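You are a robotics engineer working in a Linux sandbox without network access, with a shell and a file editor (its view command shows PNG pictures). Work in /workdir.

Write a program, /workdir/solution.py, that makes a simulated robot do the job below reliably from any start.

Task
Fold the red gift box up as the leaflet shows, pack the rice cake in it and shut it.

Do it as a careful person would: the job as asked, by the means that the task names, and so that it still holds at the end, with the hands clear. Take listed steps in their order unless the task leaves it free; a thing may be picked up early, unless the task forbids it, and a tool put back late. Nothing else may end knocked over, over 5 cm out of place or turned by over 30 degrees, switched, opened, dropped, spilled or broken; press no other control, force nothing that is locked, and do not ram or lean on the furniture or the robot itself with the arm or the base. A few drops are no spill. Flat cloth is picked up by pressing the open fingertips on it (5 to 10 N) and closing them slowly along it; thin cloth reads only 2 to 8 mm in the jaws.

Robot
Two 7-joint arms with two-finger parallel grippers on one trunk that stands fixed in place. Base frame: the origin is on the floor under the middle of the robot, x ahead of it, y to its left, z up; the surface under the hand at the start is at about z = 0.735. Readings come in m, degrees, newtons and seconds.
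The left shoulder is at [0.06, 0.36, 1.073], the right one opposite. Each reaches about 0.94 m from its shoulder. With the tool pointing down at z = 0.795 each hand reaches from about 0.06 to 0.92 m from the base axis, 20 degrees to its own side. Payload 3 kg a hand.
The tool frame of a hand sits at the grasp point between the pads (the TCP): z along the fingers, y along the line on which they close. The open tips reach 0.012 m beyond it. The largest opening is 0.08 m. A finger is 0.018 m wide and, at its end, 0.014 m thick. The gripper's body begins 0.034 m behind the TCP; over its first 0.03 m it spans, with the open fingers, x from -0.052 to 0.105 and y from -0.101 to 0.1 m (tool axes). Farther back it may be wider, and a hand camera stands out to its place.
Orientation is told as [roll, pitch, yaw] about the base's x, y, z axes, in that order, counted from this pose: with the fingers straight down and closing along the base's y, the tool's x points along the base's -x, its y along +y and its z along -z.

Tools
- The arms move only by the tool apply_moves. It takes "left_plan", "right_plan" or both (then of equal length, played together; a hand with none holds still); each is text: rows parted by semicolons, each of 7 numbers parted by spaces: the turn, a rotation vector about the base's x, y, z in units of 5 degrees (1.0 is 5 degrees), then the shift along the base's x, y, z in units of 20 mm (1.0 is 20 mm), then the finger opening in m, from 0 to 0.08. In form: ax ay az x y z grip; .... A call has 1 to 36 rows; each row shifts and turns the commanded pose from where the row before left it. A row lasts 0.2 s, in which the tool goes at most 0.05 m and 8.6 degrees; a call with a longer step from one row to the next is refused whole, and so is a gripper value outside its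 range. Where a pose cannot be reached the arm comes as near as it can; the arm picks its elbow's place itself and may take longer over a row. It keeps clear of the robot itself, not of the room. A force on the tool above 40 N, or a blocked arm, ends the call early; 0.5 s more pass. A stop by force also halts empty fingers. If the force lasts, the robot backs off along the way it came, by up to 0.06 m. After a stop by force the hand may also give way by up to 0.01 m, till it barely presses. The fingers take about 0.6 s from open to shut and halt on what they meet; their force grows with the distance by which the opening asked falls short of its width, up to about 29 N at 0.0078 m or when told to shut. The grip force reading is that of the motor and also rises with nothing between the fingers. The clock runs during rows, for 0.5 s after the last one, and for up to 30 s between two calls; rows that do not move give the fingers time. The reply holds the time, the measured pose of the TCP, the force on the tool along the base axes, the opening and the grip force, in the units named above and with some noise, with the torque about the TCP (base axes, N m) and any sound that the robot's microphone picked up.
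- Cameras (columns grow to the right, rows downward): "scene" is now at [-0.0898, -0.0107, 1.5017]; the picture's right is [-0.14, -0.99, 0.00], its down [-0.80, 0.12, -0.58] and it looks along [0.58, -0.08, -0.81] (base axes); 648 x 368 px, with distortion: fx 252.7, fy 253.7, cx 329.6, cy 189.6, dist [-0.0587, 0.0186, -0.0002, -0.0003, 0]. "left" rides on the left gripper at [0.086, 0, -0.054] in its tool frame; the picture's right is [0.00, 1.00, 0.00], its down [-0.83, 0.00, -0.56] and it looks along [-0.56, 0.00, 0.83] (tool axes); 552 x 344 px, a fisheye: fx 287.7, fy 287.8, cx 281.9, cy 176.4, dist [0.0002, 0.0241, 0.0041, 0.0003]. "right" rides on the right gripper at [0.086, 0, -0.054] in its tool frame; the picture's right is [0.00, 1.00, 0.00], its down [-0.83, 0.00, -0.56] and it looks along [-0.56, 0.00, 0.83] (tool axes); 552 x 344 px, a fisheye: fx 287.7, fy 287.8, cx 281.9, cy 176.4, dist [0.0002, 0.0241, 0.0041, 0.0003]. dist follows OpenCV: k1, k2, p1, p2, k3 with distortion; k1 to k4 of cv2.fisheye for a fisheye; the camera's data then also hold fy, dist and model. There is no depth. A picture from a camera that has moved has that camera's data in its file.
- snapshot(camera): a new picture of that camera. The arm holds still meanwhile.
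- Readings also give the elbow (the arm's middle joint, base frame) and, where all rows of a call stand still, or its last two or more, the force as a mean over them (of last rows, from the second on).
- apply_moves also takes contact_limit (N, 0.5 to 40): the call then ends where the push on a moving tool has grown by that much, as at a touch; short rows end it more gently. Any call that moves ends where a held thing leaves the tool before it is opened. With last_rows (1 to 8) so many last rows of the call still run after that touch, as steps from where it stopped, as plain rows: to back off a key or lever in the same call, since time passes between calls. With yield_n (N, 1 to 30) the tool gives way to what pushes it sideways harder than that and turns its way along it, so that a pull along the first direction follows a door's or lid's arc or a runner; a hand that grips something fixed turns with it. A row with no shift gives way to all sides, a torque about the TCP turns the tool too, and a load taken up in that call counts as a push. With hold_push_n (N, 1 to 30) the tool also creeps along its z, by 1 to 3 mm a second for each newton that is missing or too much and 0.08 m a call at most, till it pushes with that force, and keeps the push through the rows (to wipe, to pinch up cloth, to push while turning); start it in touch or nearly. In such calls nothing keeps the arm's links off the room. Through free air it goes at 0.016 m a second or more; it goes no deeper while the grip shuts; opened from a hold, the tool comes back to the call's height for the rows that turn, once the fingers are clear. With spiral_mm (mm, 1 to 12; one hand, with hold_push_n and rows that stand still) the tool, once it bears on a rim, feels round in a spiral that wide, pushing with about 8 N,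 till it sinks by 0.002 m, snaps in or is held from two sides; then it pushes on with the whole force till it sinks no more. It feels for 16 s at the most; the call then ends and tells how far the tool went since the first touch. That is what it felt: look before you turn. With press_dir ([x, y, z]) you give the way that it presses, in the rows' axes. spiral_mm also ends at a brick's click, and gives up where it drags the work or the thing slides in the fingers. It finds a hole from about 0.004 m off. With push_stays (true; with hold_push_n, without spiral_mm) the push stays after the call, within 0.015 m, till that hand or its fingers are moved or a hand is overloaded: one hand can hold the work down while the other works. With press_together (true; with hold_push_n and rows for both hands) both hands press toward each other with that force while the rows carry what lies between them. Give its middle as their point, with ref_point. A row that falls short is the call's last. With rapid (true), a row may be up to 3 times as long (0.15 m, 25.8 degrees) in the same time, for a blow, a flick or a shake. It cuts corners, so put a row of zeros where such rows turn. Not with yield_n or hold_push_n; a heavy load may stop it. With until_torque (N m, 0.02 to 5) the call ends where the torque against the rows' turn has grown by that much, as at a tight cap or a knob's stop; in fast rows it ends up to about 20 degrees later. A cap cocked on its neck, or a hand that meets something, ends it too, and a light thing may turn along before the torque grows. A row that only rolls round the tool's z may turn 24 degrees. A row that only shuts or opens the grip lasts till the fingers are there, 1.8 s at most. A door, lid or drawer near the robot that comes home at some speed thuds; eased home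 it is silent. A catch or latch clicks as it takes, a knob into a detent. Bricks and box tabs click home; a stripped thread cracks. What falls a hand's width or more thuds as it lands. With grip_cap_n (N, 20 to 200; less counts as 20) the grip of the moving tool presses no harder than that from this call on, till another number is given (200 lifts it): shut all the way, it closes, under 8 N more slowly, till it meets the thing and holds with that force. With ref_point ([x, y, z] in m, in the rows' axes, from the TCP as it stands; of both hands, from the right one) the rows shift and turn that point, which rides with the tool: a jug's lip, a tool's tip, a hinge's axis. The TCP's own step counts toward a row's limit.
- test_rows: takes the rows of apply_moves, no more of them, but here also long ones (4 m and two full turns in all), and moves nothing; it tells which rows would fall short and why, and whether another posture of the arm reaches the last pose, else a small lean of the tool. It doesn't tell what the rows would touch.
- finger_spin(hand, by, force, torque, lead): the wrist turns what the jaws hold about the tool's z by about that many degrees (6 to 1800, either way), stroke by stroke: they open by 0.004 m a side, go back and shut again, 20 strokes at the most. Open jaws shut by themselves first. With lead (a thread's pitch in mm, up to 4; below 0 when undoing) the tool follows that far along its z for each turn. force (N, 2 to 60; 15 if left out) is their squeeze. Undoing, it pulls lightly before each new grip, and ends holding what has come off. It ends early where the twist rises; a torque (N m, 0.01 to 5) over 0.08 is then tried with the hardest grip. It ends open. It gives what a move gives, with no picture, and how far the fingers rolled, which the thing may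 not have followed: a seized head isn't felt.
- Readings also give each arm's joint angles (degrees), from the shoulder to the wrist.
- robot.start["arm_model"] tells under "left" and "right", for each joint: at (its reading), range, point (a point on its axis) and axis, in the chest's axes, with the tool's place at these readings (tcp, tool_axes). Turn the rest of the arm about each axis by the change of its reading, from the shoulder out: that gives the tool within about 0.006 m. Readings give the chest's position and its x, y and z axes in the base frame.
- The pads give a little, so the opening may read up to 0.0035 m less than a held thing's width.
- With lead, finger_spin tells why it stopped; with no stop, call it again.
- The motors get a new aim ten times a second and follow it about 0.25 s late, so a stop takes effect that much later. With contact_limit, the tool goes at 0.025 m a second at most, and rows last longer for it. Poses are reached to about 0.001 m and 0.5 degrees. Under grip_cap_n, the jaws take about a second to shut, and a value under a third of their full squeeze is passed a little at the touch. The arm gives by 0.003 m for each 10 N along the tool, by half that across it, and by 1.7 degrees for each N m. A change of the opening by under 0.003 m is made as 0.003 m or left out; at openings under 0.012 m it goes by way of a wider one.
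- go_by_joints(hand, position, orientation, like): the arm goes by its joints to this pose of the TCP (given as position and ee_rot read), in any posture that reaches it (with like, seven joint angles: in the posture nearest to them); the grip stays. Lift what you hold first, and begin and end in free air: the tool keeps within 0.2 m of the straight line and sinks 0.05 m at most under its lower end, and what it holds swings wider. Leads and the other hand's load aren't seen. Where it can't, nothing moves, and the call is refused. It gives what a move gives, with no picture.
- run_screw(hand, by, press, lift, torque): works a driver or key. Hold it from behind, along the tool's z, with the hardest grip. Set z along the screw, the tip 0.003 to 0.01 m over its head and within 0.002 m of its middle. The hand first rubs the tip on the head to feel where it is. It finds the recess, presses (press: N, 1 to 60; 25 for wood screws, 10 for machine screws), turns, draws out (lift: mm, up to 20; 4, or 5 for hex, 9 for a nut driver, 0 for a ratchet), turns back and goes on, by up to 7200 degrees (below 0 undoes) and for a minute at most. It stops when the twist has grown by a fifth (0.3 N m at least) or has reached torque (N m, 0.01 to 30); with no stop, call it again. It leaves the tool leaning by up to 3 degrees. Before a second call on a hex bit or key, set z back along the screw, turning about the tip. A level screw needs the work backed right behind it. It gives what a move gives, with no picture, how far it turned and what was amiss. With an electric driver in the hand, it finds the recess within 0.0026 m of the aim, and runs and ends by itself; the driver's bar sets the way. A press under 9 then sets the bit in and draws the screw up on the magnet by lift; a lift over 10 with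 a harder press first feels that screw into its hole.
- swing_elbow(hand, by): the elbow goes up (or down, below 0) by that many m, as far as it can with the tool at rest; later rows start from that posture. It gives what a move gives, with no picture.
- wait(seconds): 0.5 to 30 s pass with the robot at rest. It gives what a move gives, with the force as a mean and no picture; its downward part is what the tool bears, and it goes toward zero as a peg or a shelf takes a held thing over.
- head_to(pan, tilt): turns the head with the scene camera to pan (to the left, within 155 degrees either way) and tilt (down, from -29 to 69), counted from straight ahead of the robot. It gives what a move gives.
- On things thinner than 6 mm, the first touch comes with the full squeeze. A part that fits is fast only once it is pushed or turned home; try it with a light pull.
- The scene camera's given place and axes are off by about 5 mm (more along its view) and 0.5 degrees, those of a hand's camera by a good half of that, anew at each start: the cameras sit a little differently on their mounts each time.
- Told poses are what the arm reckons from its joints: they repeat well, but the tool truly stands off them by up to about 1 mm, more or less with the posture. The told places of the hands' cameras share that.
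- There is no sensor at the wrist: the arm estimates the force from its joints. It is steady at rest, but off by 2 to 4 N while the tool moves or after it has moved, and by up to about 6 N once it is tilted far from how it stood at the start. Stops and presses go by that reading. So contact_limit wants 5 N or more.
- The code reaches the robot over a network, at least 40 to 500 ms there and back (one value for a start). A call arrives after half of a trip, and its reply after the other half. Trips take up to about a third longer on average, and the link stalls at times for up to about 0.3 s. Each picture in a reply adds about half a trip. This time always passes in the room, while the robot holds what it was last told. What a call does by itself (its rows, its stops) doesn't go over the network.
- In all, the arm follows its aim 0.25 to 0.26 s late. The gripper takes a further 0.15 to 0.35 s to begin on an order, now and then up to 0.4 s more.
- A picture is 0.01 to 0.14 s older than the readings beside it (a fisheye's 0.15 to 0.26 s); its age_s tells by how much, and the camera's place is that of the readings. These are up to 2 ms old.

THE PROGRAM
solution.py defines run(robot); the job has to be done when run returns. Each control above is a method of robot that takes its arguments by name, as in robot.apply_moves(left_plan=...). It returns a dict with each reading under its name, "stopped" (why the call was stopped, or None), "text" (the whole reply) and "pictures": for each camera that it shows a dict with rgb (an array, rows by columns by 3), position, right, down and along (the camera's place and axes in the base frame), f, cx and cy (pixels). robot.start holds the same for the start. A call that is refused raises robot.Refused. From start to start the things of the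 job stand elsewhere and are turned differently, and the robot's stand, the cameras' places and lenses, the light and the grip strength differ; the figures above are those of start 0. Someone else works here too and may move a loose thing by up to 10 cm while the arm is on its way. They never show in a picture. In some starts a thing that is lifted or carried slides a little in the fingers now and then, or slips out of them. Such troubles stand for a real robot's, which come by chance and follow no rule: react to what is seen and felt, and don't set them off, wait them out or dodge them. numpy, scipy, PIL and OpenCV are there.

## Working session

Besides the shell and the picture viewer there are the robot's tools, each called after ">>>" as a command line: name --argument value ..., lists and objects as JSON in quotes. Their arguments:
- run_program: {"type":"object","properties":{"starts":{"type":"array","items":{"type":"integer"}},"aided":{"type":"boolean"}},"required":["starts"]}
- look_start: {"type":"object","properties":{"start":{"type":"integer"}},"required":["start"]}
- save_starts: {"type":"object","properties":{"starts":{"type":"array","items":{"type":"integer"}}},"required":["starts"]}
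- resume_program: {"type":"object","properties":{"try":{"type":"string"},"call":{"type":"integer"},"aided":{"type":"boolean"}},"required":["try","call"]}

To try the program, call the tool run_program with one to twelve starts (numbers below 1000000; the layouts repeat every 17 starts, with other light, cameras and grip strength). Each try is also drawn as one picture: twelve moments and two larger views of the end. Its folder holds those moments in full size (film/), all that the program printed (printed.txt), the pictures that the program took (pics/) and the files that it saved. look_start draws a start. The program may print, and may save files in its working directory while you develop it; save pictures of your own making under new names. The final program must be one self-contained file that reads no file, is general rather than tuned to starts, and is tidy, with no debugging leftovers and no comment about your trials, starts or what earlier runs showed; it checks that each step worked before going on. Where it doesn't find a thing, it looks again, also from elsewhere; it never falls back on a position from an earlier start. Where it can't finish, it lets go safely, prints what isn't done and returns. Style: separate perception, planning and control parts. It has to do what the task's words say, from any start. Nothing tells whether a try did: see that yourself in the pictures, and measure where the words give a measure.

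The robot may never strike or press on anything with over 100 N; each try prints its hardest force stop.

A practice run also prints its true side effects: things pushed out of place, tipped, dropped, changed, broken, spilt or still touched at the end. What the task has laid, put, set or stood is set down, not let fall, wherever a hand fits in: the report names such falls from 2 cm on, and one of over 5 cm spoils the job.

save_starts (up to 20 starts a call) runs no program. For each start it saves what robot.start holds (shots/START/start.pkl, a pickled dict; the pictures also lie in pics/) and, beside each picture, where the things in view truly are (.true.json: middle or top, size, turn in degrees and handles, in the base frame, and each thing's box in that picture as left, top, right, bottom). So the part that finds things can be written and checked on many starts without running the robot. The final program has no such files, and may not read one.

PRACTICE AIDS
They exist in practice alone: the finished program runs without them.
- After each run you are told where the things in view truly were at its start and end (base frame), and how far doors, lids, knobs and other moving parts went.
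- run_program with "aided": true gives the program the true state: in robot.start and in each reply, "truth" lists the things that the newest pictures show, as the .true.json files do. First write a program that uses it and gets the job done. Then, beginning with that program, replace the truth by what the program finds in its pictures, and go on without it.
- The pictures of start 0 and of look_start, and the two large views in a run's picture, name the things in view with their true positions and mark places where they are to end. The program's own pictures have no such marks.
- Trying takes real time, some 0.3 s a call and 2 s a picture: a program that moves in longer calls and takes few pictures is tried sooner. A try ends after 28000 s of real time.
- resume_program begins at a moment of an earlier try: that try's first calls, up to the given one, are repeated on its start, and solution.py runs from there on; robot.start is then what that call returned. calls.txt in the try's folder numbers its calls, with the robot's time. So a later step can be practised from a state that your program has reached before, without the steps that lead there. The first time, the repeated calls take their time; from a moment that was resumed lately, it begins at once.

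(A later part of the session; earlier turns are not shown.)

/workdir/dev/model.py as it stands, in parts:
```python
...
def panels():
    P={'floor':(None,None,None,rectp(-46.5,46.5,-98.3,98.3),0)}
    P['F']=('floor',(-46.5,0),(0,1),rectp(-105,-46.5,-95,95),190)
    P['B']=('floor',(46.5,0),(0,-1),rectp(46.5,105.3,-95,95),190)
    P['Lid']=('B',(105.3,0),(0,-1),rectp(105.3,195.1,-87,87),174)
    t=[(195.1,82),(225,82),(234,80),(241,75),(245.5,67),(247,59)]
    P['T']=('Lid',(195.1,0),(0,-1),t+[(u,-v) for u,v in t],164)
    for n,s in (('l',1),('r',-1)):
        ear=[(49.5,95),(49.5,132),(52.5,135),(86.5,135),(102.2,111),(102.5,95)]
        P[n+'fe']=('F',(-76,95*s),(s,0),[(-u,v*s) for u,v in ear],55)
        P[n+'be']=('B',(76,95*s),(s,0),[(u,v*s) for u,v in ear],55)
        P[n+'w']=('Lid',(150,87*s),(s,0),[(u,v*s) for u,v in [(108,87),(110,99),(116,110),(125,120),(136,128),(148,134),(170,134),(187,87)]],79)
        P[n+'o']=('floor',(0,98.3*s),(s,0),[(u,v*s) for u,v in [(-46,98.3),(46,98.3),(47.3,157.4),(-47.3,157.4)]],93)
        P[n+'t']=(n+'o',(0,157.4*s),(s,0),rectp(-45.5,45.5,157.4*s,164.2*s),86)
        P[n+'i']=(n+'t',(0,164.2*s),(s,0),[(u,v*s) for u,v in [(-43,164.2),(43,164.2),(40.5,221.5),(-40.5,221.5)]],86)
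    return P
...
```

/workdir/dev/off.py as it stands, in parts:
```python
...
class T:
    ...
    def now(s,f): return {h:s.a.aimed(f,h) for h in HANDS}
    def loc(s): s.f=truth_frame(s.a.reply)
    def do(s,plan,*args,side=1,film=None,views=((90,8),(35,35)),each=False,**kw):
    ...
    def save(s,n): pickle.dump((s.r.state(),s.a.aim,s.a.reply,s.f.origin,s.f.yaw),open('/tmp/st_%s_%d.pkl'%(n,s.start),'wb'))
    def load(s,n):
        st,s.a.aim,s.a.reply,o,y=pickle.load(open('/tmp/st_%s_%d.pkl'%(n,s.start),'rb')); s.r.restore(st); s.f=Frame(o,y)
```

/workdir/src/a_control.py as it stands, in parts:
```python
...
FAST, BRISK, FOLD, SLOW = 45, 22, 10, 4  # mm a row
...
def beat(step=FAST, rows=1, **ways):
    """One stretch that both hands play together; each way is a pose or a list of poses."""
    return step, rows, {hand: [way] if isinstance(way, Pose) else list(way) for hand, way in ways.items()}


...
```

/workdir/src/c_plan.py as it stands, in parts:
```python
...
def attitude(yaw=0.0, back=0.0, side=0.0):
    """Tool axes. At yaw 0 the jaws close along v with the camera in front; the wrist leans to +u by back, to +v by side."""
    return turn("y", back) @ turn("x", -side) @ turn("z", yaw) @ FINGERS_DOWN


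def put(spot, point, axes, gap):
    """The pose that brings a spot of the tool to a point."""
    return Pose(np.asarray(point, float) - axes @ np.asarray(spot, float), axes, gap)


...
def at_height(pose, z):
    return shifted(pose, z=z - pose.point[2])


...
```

>>> run_program --starts '[2,0,7]' --aided true

```text
start 2: the program ran to its end; ended at 21 s after 8 calls; force stops 0; side effects: none; picture: runs/027_start2/film.png
truly, at the start (base frame, m): red gift box middle [0.37, -0.021, 0.745], turned -90.0 degrees; rice cake middle [0.546, 0.253, 0.765], turned -139.0 degrees; red gift box inside top [0.374, -0.021, 0.747], turned -90.0 degrees; red gift box right lid wing middle [0.52, -0.128, 0.745], turned to 0.0 degrees (shut 90.0, open 0.0); red gift box right back ear middle [0.445, -0.135, 0.745], turned to 0.0 degrees (shut 90.0, open 0.0); gift box leaflet middle [0.734, -0.019, 0.877], turned -90.0 degrees; red gift box lid middle [0.521, -0.02, 0.745], turned to -0.0 degrees (shut 90.0, open 0.0); red gift box left lid wing middle [0.52, 0.088, 0.745], turned to 0.0 degrees (shut 90.0, open 0.0); red gift box tuck flap middle [0.591, -0.02, 0.745], turned to -0.0 degrees (shut 90.0, open 0.0); gift box work board middle [0.555, -0.02, 0.739], turned -90.0 degrees; red gift box left inner wall middle [0.369, 0.172, 0.745], turned to -0.0 degrees (shut 90.0, open 0.0); red gift box left back ear middle [0.444, 0.095, 0.745], turned to 0.0 degrees (shut 90.0, open 0.0); red gift box back wall middle [0.446, -0.02, 0.745], turned to -0.0 degrees (shut 90.0, open 0.0); red gift box right outer wall middle [0.37, -0.149, 0.745], turned to 0.0 degrees (shut 90.0, open 0.0); red gift box left wall top middle [0.37, 0.14, 0.745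], turned to -0.0 degrees (shut 90.0, open 0.0); red gift box right wall top middle [0.371, -0.181, 0.745], turned to -0.0 degrees (shut 90.0, open 0.0)
truly, at the end (base frame, m): red gift box middle [0.37, -0.021, 0.745], turned -90.0 degrees; rice cake middle [0.546, 0.253, 0.765], turned -139.0 degrees; red gift box inside top [0.374, -0.021, 0.747], turned -90.0 degrees; red gift box left outer wall middle [0.37, 0.107, 0.745], turned to 0.0 degrees (shut 90.0, open 0.0); red gift box left wall top middle [0.37, 0.14, 0.745], turned to -0.0 degrees (shut 90.0, open 0.0); red gift box left front ear middle [0.295, 0.094, 0.745], turned to -0.0 degrees (shut 90.0, open 0.0); red gift box left back ear middle [0.444, 0.095, 0.745], turned to 0.0 degrees (shut 90.0, open 0.0); red gift box left inner wall middle [0.369, 0.172, 0.745], turned to -0.0 degrees (shut 90.0, open 0.0); red gift box front wall middle [0.294, -0.021, 0.745], turned to 0.0 degrees (shut 90.0, open 0.0); red gift box back wall middle [0.446, -0.02, 0.745], turned to -0.0 degrees (shut 90.0, open 0.0); red gift box right lid wing middle [0.52, -0.128, 0.745], turned to 0.0 degrees (shut 90.0, open 0.0); red gift box right back ear middle [0.445, -0.135, 0.745], turned to 0.0 degrees (shut 90.0, open 0.0); red gift box left lid wing middle [0.52, 0.088, 0.745], turned to 0.0 degrees (shut 90.0, open 0.0); red gift box lid middle [0.521, -0.02, 0.745], turned to -0.0 degrees (shut 90.0, open 0.0); gift box work board middle [0.555, -0.02, 0.739], turned -90.0 degrees; red gift box right outer wall middle [0.37, -0.149, 0.745], turned to 0.0 degrees (shut 90.0, open 0.0)
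truly, parts that move: red gift box right lid wing turns from 90 (shut) to 0 (open) degrees: 0 at the start, 0 to 0 on the way, 0 at the end; red gift box right back ear turns from 90 (shut) to 0 (open) degrees: 0 at the start, 0 to 0 on the way, 0 at the end; red gift box lid turns from 90 (shut) to 0 (open) degrees: -0 at the start, -0 to -0 on the way, -0 at the end; red gift box left lid wing turns from 90 (shut) to 0 (open) degrees: 0 at the start, 0 to 0 on the way, 0 at the end; red gift box tuck flap turns from 90 (shut) to 0 (open) degrees: -0 at the start, -0 to -0 on the way, -0 at the end; red gift box left inner wall turns from 90 (shut) to 0 (open) degrees: -0 at the start, -0 to -0 on the way, -0 at the end; red gift box left back ear turns from 90 (shut) to 0 (open) degrees: 0 at the start, 0 to 0 on the way, 0 at the end; red gift box back wall turns from 90 (shut) to 0 (open) degrees: -0 at the start, -0 to -0 on the way, -0 at the end
start t=0.0 [  7.  -9.   5. 136.   1.  53.  12.][  9.  35. 140.] [ 18.  -2.   6. 126.   0.  57.  24.][ 12. -33. 139.] 
over t=1.9 [ 17. -10.  18. 160.   6.  29.  30.][  8.  33. 140.] [ 21. -13.   8. 164.   4.  29.  26.][  6. -35. 140.] 
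swing t=4.8 [-42. -52.  84. 154.  66.  59. -12.][ -6.  14. 128.] [ 21. -13.   8. 164.   4.  29.  26.][  6. -35. 140.] 
swing t=8.0 [-42. -52.  84. 154.  66.  58. -12.][ -6.  14. 128.] [100. -51. -81. 158. -66.  58.  74.][ 18. -58. 128.] 
scoop t=12.1 [-68. -31.  92. 161.  91.  55. -54.][  7.  17. 134.] [ 41.  -1. -28. 164.  69.  28. -52.][ 14. -34. 139.] 
up t=13.8 [-38. -40.  74. 157.  84.  59. -28.][ -4.  18. 133.] [ 44. -16. -14. 164.  49.  26. -14.][  6. -38. 140.] 
rail t=17.5 [-17. -50. 101. 164.  80.  19. 100.][-16.  21. 127.] [ 33.  16. -18. 131.  68.  70.  72.][ 21. -29. 135.] 
latch t=20.8 [-55. -36. 109. 148.  64.  39.  -1.][  0.  14. 131.] [ 33.  16. -18. 131.  68.  70.  72.][ 21. -29. 135.]

start 0: the program ran to its end; ended at 20 s after 8 calls; force stops 0; side effects: none; picture: runs/027_start0/film.png
truly, at the start (base frame, m): red gift box middle [0.386, -0.192, 0.745], turned -89.0 degrees; rice cake middle [0.488, 0.082, 0.765], turned -3.0 degrees; red gift box inside top [0.39, -0.192, 0.747], turned -89.0 degrees; red gift box right inner wall middle [0.389, -0.384, 0.745], turned to -0.0 degrees (shut 90.0, open 0.0); red gift box right wall top middle [0.389, -0.352, 0.745], turned to -0.0 degrees (shut 90.0, open 0.0); red gift box right back ear middle [0.462, -0.305, 0.745], turned to 0.0 degrees (shut 90.0, open 0.0); red gift box right outer wall middle [0.388, -0.32, 0.745], turned to 0.0 degrees (shut 90.0, open 0.0); red gift box right lid wing middle [0.538, -0.297, 0.745], turned to 0.0 degrees (shut 90.0, open 0.0); red gift box right front ear middle [0.314, -0.308, 0.745], turned to -0.0 degrees (shut 90.0, open 0.0); red gift box back wall middle [0.462, -0.19, 0.745], turned to -0.0 degrees (shut 90.0,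 open 0.0); gift box leaflet middle [0.749, -0.185, 0.877], turned -89.0 degrees; red gift box lid middle [0.536, -0.189, 0.745], turned to -0.0 degrees (shut 90.0, open 0.0); red gift box left lid wing middle [0.534, -0.08, 0.745], turned to 0.0 degrees (shut 90.0, open 0.0); gift box work board middle [0.571, -0.188, 0.739], turned -89.0 degrees; red gift box tuck flap middle [0.607, -0.187, 0.745], turned to -0.0 degrees (shut 90.0, open 0.0); red gift box front wall middle [0.31, -0.193, 0.745], turned to 0.0 degrees (shut 90.0, open 0.0)
truly, at the end (base frame, m): red gift box middle [0.386, -0.192, 0.745], turned -89.0 degrees; rice cake middle [0.488, 0.082, 0.765], turned -3.0 degrees; red gift box inside top [0.39, -0.192, 0.747], turned -89.0 degrees; red gift box left outer wall middle [0.383, -0.064, 0.745], turned to 0.0 degrees (shut 90.0, open 0.0); red gift box left front ear middle [0.309, -0.078, 0.745], turned to -0.0 degrees (shut 90.0, open 0.0); red gift box left wall top middle [0.383, -0.031, 0.745], turned to -0.0 degrees (shut 90.0, open 0.0); red gift box left back ear middle [0.458, -0.075, 0.745], turned to 0.0 degrees (shut 90.0, open 0.0); red gift box left inner wall middle [0.382, 0.001, 0.745], turned to -0.0 degrees (shut 90.0, open 0.0); red gift box front wall middle [0.31, -0.193, 0.745], turned to 0.0 degrees (shut 90.0, open 0.0); red gift box back wall middle [0.462, -0.19, 0.745], turned to -0.0 degrees (shut 90.0, open 0.0); red gift box right lid wing middle [0.538, -0.297, 0.745], turned to 0.0 degrees (shut 90.0, open 0.0); red gift box right back ear middle [0.462, -0.305, 0.745], turned to 0.0 degrees (shut 90.0, open 0.0); red gift box left lid wing middle [0.534, -0.08, 0.745], turned to 0.0 degrees (shut 90.0, open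 0.0); red gift box lid middle [0.536, -0.189, 0.745], turned to -0.0 degrees (shut 90.0, open 0.0); gift box work board middle [0.571, -0.188, 0.739], turned -89.0 degrees; red gift box right outer wall middle [0.388, -0.32, 0.745], turned to 0.0 degrees (shut 90.0, open 0.0)
truly, parts that move: red gift box right inner wall turns from 90 (shut) to 0 (open) degrees: -0 at the start, -0 to -0 on the way, -0 at the end; red gift box right wall top turns from 90 (shut) to 0 (open) degrees: -0 at the start, -0 to -0 on the way, -0 at the end; red gift box right back ear turns from 90 (shut) to 0 (open) degrees: 0 at the start, 0 to 0 on the way, 0 at the end; red gift box right outer wall turns from 90 (shut) to 0 (open) degrees: 0 at the start, 0 to 0 on the way, 0 at the end; red gift box right lid wing turns from 90 (shut) to 0 (open) degrees: 0 at the start, 0 to 0 on the way, 0 at the end; red gift box right front ear turns from 90 (shut) to 0 (open) degrees: -0 at the start, -0 to -0 on the way, -0 at the end; red gift box back wall turns from 90 (shut) to 0 (open) degrees: -0 at the start, -0 to -0 on the way, -0 at the end; red gift box lid turns from 90 (shut) to 0 (open) degrees: -0 at the start, -0 to -0 on the way, -0 at the end
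start t=0.0 [18. 22.  4. 93. -1. 65. 22.][ 25.  30. 133.] [-15. -16.   1. 148.   0.  48. -14.][  5. -36. 140.] 
over t=2.3 [ 35.   9.  14. 137.  -4.  34.  53.][ 15.  27. 137.] [ -8. -17.   9. 168.   5.  29.  -4.][  5. -35. 140.] 
swing t=5.1 [-31.  54.  83. 132. -65.  62.  92.][ 33.  42. 125.] [ -8. -17.   9. 168.   5.  29.  -5.][  5. -35. 140.] 
swing t=7.7 [-31.  54.  83. 132. -65.  62.  92.][ 32.  42. 125.] [-66. -53.  78. 162.  66.  58. -46.][  4. -11. 128.] 
scoop t=9.4 [-52.  64.  70. 146. -92.  30.  92.][ 30.  55. 118.] [-116.  -30.   99.  153.   69.   62.  -75.][ 21. -24. 134.] 
up t=11.8 [-39.  64.  82. 137. -79.  39.  96.][ 34.  48. 120.] [-70. -42.  67. 160.  70.  74. -56.][  7. -16. 133.] 
TROUBLE a hand fell short
rail t=16.1 [147.  56. -73. 138.  60.  27. 119.][-13.  14. 123.] [-121.  -44.  109.  125.   72.  107.   54.][ 25. -20. 128.] left hand out of reach, approached as far as the arm can: row 14 (row 14: the arm would meet the robot's body; short by 0.003 m and 3.0 degrees)
latch t=19.9 [105.  37. -48. 123.  45.  39.  26.][  6.  12. 129.] [-121.  -44.  109.  125.   72.  107.   54.][ 25. -20. 128.]

start 7: the program ran to its end; ended at 14 s after 8 calls; force stops 0; side effects: none; picture: runs/027_start7/film.png
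truly, at the start (base frame, m): red gift box middle [0.617, -0.108, 0.745], turned -43.0 degrees; rice cake middle [0.569, 0.121, 0.765], turned 51.0 degrees; red gift box inside top [0.62, -0.105, 0.747], turned -43.0 degrees; red gift box front wall middle [0.565, -0.163, 0.745], turned to 0.0 degrees (shut 90.0, open 0.0); red gift box right front ear middle [0.65, -0.241, 0.745], turned to -0.0 degrees (shut 90.0, open 0.0); red gift box left front ear middle [0.482, -0.083, 0.745], turned to -0.0 degrees (shut 90.0, open 0.0); red gift box left lid wing middle [0.641, 0.076, 0.745], turned to 0.0 degrees (shut 90.0, open 0.0); red gift box left back ear middle [0.584, 0.025, 0.745], turned to 0.0 degrees (shut 90.0, open 0.0); gift box leaflet middle [0.866, 0.158, 0.877], turned -43.0 degrees; red gift box right outer wall middle [0.71, -0.195, 0.745], turned to 0.0 degrees (shut 90.0, open 0.0); red gift box left inner wall middle [0.476, 0.024, 0.745], turned to -0.0 degrees (shut 90.0, open 0.0); red gift box left outer wall middle [0.524, -0.02, 0.745], turned to 0.0 degrees (shut 90.0, open 0.0); red gift box left wall top middle [0.5, 0.002, 0.745], turned to -0.0 degrees (shut 90.0, open 0.0); red gift box right wall top middle [0.734, -0.218, 0.745], turned to -0.0 degrees (shut 90.0, open 0.0); red gift box tuck flap middle [0.768, 0.054, 0.745], turned to -0.0 degrees (shut 90.0, open 0.0); red gift box right inner wall middle [0.758, -0.24, 0.745], turned to -0.0 degrees (shut 90.0, open 0.0)
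truly, at the end (base frame, m): red gift box middle [0.617, -0.108, 0.745], turned -43.0 degrees; rice cake middle [0.569, 0.121, 0.765], turned 51.0 degrees; red gift box inside top [0.62, -0.105, 0.747], turned -43.0 degrees; red gift box left outer wall middle [0.524, -0.02, 0.745], turned to 0.0 degrees (shut 90.0, open 0.0); red gift box left wall top middle [0.5, 0.002, 0.745], turned to -0.0 degrees (shut 90.0, open 0.0); red gift box left front ear middle [0.482, -0.083, 0.745], turned to -0.0 degrees (shut 90.0, open 0.0); red gift box left back ear middle [0.584, 0.025, 0.745], turned to 0.0 degrees (shut 90.0, open 0.0); red gift box left inner wall middle [0.476, 0.024, 0.745], turned to -0.0 degrees (shut 90.0, open 0.0); red gift box front wall middle [0.565, -0.163, 0.745], turned to 0.0 degrees (shut 90.0, open 0.0); red gift box back wall middle [0.669, -0.052, 0.745], turned to -0.0 degrees (shut 90.0, open 0.0); red gift box right back ear middle [0.752, -0.132, 0.745], turned to 0.0 degrees (shut 90.0, open 0.0); red gift box right outer wall middle [0.71, -0.195, 0.745], turned to 0.0 degrees (shut 90.0, open 0.0); red gift box left lid wing middle [0.641, 0.076, 0.745], turned to 0.0 degrees (shut 90.0, open 0.0); red gift box right wall top middle [0.734, -0.218, 0.745], turned to -0.0 degrees (shut 90.0, open 0.0); red gift box right inner wall middle [0.758, -0.24, 0.745], turned to -0.0 degrees (shut 90.0, open 0.0); red gift box right lid wing middle [0.799, -0.072, 0.745], turned to 0.0 degrees (shut 90.0, open 0.0)
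truly, parts that move: red gift box front wall turns from 90 (shut) to 0 (open) degrees: 0 at the start, 0 to 0 on the way, 0 at the end; red gift box right front ear turns from 90 (shut) to 0 (open) degrees: -0 at the start, -0 to -0 on the way, -0 at the end; red gift box left front ear turns from 90 (shut) to 0 (open) degrees: -0 at the start, -0 to -0 on the way, -0 at the end; red gift box left lid wing turns from 90 (shut) to 0 (open) degrees: 0 at the start, 0 to 0 on the way, 0 at the end; red gift box left back ear turns from 90 (shut) to 0 (open) degrees: 0 at the start, 0 to 0 on the way, 0 at the end; red gift box right outer wall turns from 90 (shut) to 0 (open) degrees: 0 at the start, 0 to 0 on the way, 0 at the end; red gift box left inner wall turns from 90 (shut) to 0 (open) degrees: -0 at the start, -0 to -0 on the way, -0 at the end; red gift box left outer wall turns from 90 (shut) to 0 (open) degrees: 0 at the start, 0 to 0 on the way, 0 at the end
start t=0.0 [  9.   0.   5. 123.   0.  57.  14.][ 14.  34. 139.] [  5. -18.   6. 148.   2.  50.   9.][  4. -35. 140.] 
over t=2.0 [ 26.  17.  12. 126.  -6.  38.  90.][ 20.  27. 135.] [  5.  38.   8.  90.  -6.  52. -32.][ 32. -32. 127.] 
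swing t=4.8 [110.  56. -78. 120.  64.  64.  46.][  4.   8. 124.] [  5.  38.   8.  91.  -6.  52. -32.][ 32. -32. 127.] 
swing t=7.0 [110.  56. -78. 120.  64.  64.  46.][  4.   8. 124.] [-38.  71.  76.  86. -70.  78.  -4.][ 35. -49. 116.] 
TROUBLE a hand fell short
scoop t=8.7 [120.  51. -70. 143. 114.  37.   9.][ -0.   9. 125.] [-13.  88.  72.  26. -52.  99. -35.][ 39. -35. 106.] right hand out of reach, approached as far as the arm can: row 4 (row 4: the arm is stretched; short by 0.005 m and 1.0 degrees)
up t=10.3 [114.  50. -76. 127.  90.  41.  28.][  3.   9. 126.] [-35.  77.  80.  74. -48.  90. -12.][ 36. -47. 113.] 
TROUBLE a hand fell short
rail t=12.3 [120.  66. -76. 124.  77.  38.  87.][ -2.   6. 118.] [ -2.  80.  65.  25. -40. 114.  12.][ 38. -30. 109.] right hand out of reach, approached as far as the arm can: row 6 (row 6: the arm is stretched; short by 0.008 m and 7.0 degrees)
latch t=14.1 [ 95.  62. -64. 104.  65.  60.  52.][ 11.   6. 119.] [ -2.  80.  65.  26. -40. 113.  12.][ 38. -30. 109.]
```

```bash
cd /workdir
sed -i 's/(102.2,111),(102.5,95)/(102.8,111),(102.8,95)/' dev/model.py
cat >> dev/p2.py <<'E'
def palm(u,v,z,lean,back=0):
    return put((-20,0,-34),(u,v,z),attitude(90,side=-lean,back=back),0)
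def bar(now):
    return [beat(right=[at_height(now['right'],130),palm(-108,-232,110,12)]),beat(BRISK,right=palm(-108,-228,62,12)),
      beat(BRISK,right=[palm(-108,-180,70,12),palm(-108,-135,85,12),palm(-108,-100,92,12)]),
      beat(FOLD,right=[palm(-108,-84,90,12)]),
      beat(FOLD,right=[palm(-62,-82,89,12)]),
      beat(FOLD,right=[palm(-69,-72,72,6)]),
      beat(SLOW,right=[palm(-71,-68,62,0),palm(-71,-64,56,0)]),beat()]
E
cat > dev/o1.py <<'E'
exec(open('/workdir/dev/off.py').read())
exec(open('/workdir/dev/p2.py').read())
t=T(int(sys.argv[1]))
V=((0,25),(-90,12))
t.load('sides2'); t.do(swing_lid,30,side=-1); t.loc()
t.do(bar,side=-1,each=True); t.loc()
t.do(let_go_lid,side=-1)
t.do(roll3,-15,each=True); t.do(latch,-15); t.do(leave)
t.do(take_lid,82,side=-1); t.do(lift_bar,side=-1); t.loc()
t.do(roll3,-15,side=-1,each=True); t.do(latch,-15,side=-1); t.do(leave,side=-1); t.save('body')
E
time python3 dev/o1.py 1 | sed 's/Lid\/Rtip[+-]=[0-9]* //g; s/Rtip[+-]\/rw=[0-9]* //g' | cut -c1-250
```

```text
swing_lid t=87 d[-8.  1.] y-0.4 t1 | F=60 B=81 Lid=8 lfe=61 lbe=73 lw=-4 lo=39 rfe=67 rbe=69 ro=33 | lbe/lo=1 rbe/ro=2
bar.0 t=90 d[-0.  0.] y0.0 t1 | F=61 B=81 Lid=8 lfe=60 lbe=74 lw=-4 lo=39 rfe=67 rbe=71 ro=34 | lbe/lo=1 rbe/ro=2
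bar.1 t=91 d[0. 0.] y0.0 t1 | F=61 B=81 Lid=8 lfe=60 lbe=74 lw=-4 lo=40 rfe=67 rbe=71 ro=34 | lbe/lo=1 rbe/ro=1
bar.2 t=93 d[-0. -0.] y0.2 t1 | F=59 B=81 Lid=7 lfe=86 lbe=88 lw=-4 lo=84 lt=7 li=4 rfe=67 rbe=72 ro=35 | Lbody/li=2 lbe/lo=1 lfe/lo=1 rbe/ro=1
bar.3 t=94 d[ 0. -1.] y0.4 t1 | F=59 B=82 Lid=7 lfe=90 lbe=90 lw=-4 lo=91 lt=11 li=7 rfe=67 rbe=72 ro=35 | Lbody/li=3 lbe/lo=1 lfe/lo=1 rbe/ro=1
bar.4 t=96 d[ 6. -2.] y-0.6 t0 | F=81 B=85 Lid=5 lfe=90 lbe=90 lw=-4 lo=91 lt=14 li=9 rfe=68 rbe=73 ro=29 | F/Lshank+=4 F/Ltip+=3 Lbody/li=4 lbe/lo=2 lfe/lo=2 rbe/ro=4 rfe/ro=1
bar.5 t=97 d[ 7. -2.] y-0.3 t1 | F=83 B=86 Lid=4 lfe=90 lbe=90 lw=-4 lo=91 lt=46 li=11 rfe=69 rbe=74 ro=26 | F/Lshank+=9 Lbody/li=6 lbe/lo=2 lfe/lo=2 rbe/ro=3 rfe/ro=3
bar.6 t=99 d[ 7. -2.] y-0.1 t0 | F=85 B=87 Lid=3 lfe=90 lbe=90 lw=-4 lo=91 lt=87 rfe=70 rbe=74 ro=24 | F/Lshank+=9 Lbody/li=9 Lbody/lt=11 lbe/lo=4 lfe/lo=5 rbe/ro=3 rfe/ro=4
bar.7 t=100 d[ 7. -2.] y-0.2 t0 | F=84 B=87 Lid=3 lfe=90 lbe=90 lw=-4 lo=91 lt=87 rfe=70 rbe=74 ro=24 | F/Lshank+=3 Lbody/li=9 Lbody/lt=9 lbe/lo=3 lfe/lo=3 rbe/ro=3 rfe/ro=1
let_go_lid t=102 d[ 0. -0.] y-0.0 t0 | F=84 B=82 lfe=90 lbe=90 lw=-4 lo=90 lt=87 li=3 rfe=72 rbe=68 ro=28 | F/Lshank+=3 Lbody/li=9 Lbody/lt=9 lbe/lo=2 lbe/lt=2 lfe/lo=2 rbe/ro=3 rfe/ro=3
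roll3.0 t=105 d[ 1. -1.] y0.0 t0 | F=84 B=80 lfe=89 lbe=89 lw=-4 lo=90 lt=87 li=3 rfe=74 rbe=69 ro=33 | F/Lshank+=3 Lbody/li=9 Lbody/lt=11 lbe/lo=1 lbe/lt=5 lfe/lo=1 rbe/ro=1 rfe/ro=2
roll3.1 t=107 d[ 1. -0.] y0.1 t0 | F=84 B=79 lfe=89 lbe=89 lw=-4 lo=90 lt=87 li=3 rfe=88 rbe=87 ro=84 rt=7 ri=5 | F/Lshank+=3 Lbody/li=10 Lbody/lt=11 Rshank+/ri=10 Rtip+/ri=1 lbe/lo=1 lbe/lt=7 lfe/lo=1 rbe/ro=2 rfe/ro=2
roll3.2 t=110 d[ 2. -0.] y0.2 t0 | F=83 B=78 lfe=89 lbe=89 lw=-4 lo=90 lt=87 li=4 rfe=89 rbe=89 ro=90 rt=81 ri=13 | F/Lshank+=2 Lbody/li=9 Lbody/lt=11 Rtip+/ri=3 lbe/lo=1 lbe/lt=8 lfe/lo=1 rbe/ro=2 rbe/rt=5 rfe/ro=2
roll3.3 t=111 d[ 2. -0.] y0.2 t0 | F=83 B=79 lfe=89 lbe=89 lw=-4 lo=89 lt=87 li=4 rfe=89 rbe=89 ro=90 rt=90 ri=49 | !arms=13 F/Lshank+=1 Lbody/li=9 Lbody/lt=11 Rtip+/ri=4 lbe/lo=1 lbe/lt=7 lfe/lo=1 rbe/ro=2 rbe/rt=23 rfe/ro=1 rfe/rt=1
latch t=114 d[ 2. -0.] y0.1 t0 | F=83 B=79 lfe=89 lbe=89 lw=-4 lo=89 lt=87 li=4 rfe=89 rbe=89 ro=90 rt=90 ri=90 | F/Lshank+=1 Lbody/li=9 Lbody/lt=11 Rbody/rt=6 Rtip+/ri=4 Rtip-/ro=8 lbe/lo=1 lbe/lt=7 lfe/lo=1 rbe/ri=4 rbe/ro=3 rbe/rt=24 rfe/ri=4 rfe/
leave t=116 d[ 2. -0.] y0.1 t0 | F=83 B=79 lfe=89 lbe=89 lw=-4 lo=89 lt=87 li=4 rfe=89 rbe=89 ro=90 rt=90 ri=90 | F/Lshank+=1 Lbody/li=9 Lbody/lt=11 lbe/lo=1 lbe/lt=6 lfe/lo=1 rbe/ro=1 rbe/rt=11 rfe/ro=1 rfe/rt=1
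take_lid t=121 d[ 0. -1.] y-1.2 t0 | F=83 B=79 Lid=3 lfe=89 lbe=89 lw=-4 lo=89 lt=88 li=4 rfe=89 rbe=89 ro=89 rt=90 ri=90 | F/Lshank+=3 Lbody/li=9 Lbody/lt=11 lbe/lo=1 lbe/lt=6 lfe/lo=1 lfe/lt=0 rbe/ro=1 rbe/rt=10 rfe/ro=1 rfe/rt=1
lift_bar t=123 d[-2. -3.] y0.1 t0 | F=81 B=80 lfe=78 lbe=77 lw=-4 lo=49 lt=47 rfe=89 rbe=89 ro=89 rt=90 ri=90 | F/Lshank+=1 Lbody/li=10 Lbody/lt=13 lbe/lo=1 lbe/lt=4 lfe/lo=1 lfe/lt=1 rbe/ro=1 rbe/rt=7 rfe/ro=1 rfe/rt=4
roll3.0 t=127 d[0. 0.] y0.0 t0 | F=79 B=80 lfe=76 lbe=77 lw=-4 lo=48 lt=46 rfe=89 rbe=89 ro=89 rt=89 ri=90 | lbe/lo=0 lfe/lo=0 rbe/ro=1 rbe/rt=6 rfe/ro=1 rfe/rt=7
roll3.1 t=129 d[ 0. -0.] y0.0 t0 | F=79 B=80 lfe=80 lbe=81 lw=-4 lo=60 lt=54 li=3 rfe=89 rbe=89 ro=89 rt=89 ri=90 | Ltip-/li=1 lbe/lo=1 lfe/lo=1 rbe/ro=1 rbe/rt=6 rfe/ro=1 rfe/rt=8
roll3.2 t=131 d[-0. -0.] y0.0 t0 | F=78 B=80 lfe=87 lbe=87 lw=-4 lo=82 lt=87 li=14 rfe=89 rbe=89 ro=89 rt=89 ri=90 | Ltip+/lo=11 Ltip-/li=3 lbe/li=1 lbe/lo=1 lfe/li=2 lfe/lo=1 rbe/ro=1 rbe/rt=5 rfe/ro=1 rfe/rt=10
roll3.3 t=133 d[-0.  0.] y0.0 t0 | F=78 B=80 lfe=88 lbe=88 lw=-4 lo=88 lt=84 li=56 rfe=89 rbe=89 ro=89 rt=89 ri=90 | Ltip-/li=5 lbe/li=5 lbe/lo=1 lfe/li=8 lfe/lo=1 lfe/lt=1 rbe/ro=1 rbe/rt=5 rfe/ro=1 rfe/rt=10
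latch t=135 d[1. 0.] y-0.1 t0 | F=78 B=80 lfe=89 lbe=89 lw=-4 lo=90 lt=90 li=91 rfe=89 rbe=89 ro=89 rt=89 ri=90 | Lbody/lt=8 Ltip+/lo=4 Ltip-/li=4 lbe/li=3 lbe/lo=2 lbe/lt=6 lfe/li=3 lfe/lo=2 lfe/lt=26 rbe/ro=1 rbe/rt=5 rfe/ro=1 rfe/rt=10
leave t=137 d[1. 0.] y-0.1 t0 | F=78 B=81 lfe=89 lbe=89 lw=-4 lo=89 lt=89 li=90 rfe=89 rbe=89 ro=89 rt=89 ri=90 | lbe/lo=1 lbe/lt=5 lfe/lo=1 lfe/lt=11 rbe/ro=1 rbe/rt=4 rfe/ro=1 rfe/rt=10
real	0m9.184s
user	0m8.656s
sys	0m0.218s
```

```bash
cd /workdir && ls && ls dev src runs
```

```text
dev
pics
runs
shots
solution.py
src
start0
dev:
a.png
b.png
b.sh
build.py
e10.py
e11.py
e12.py
e13.py
e14.py
e15.py
e2.py
e3.py
e4.py
e5.py
e6.py
e7.py
e8.py
e9.py
k1.py
k2.py
kin.py
lib.py
log.jsonl
m1.png
m2.png
model.py
mont.py
o1.py
o2.py
off.py
p1.py
p2.py
r1.py
r2.py
r3.py
r4.py
real.py
rect.py
s1.py
t1.py
t2.py
t3.py
z.png

runs:
002_start1
003_start1
004_start1
005_start2
006_start2
007_start2
008_start2
009_start1
010_start1
011_start1
012_start1
013_start1
014_start16
015_start16
016_start16
017_start16
018_start1
019_start1
020_start1
021_start1
022_start1
023_start1
024_start1
025_start1
026_start1
027_start0
027_start2
027_start7

src:
a_control.py
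c_plan.py
```

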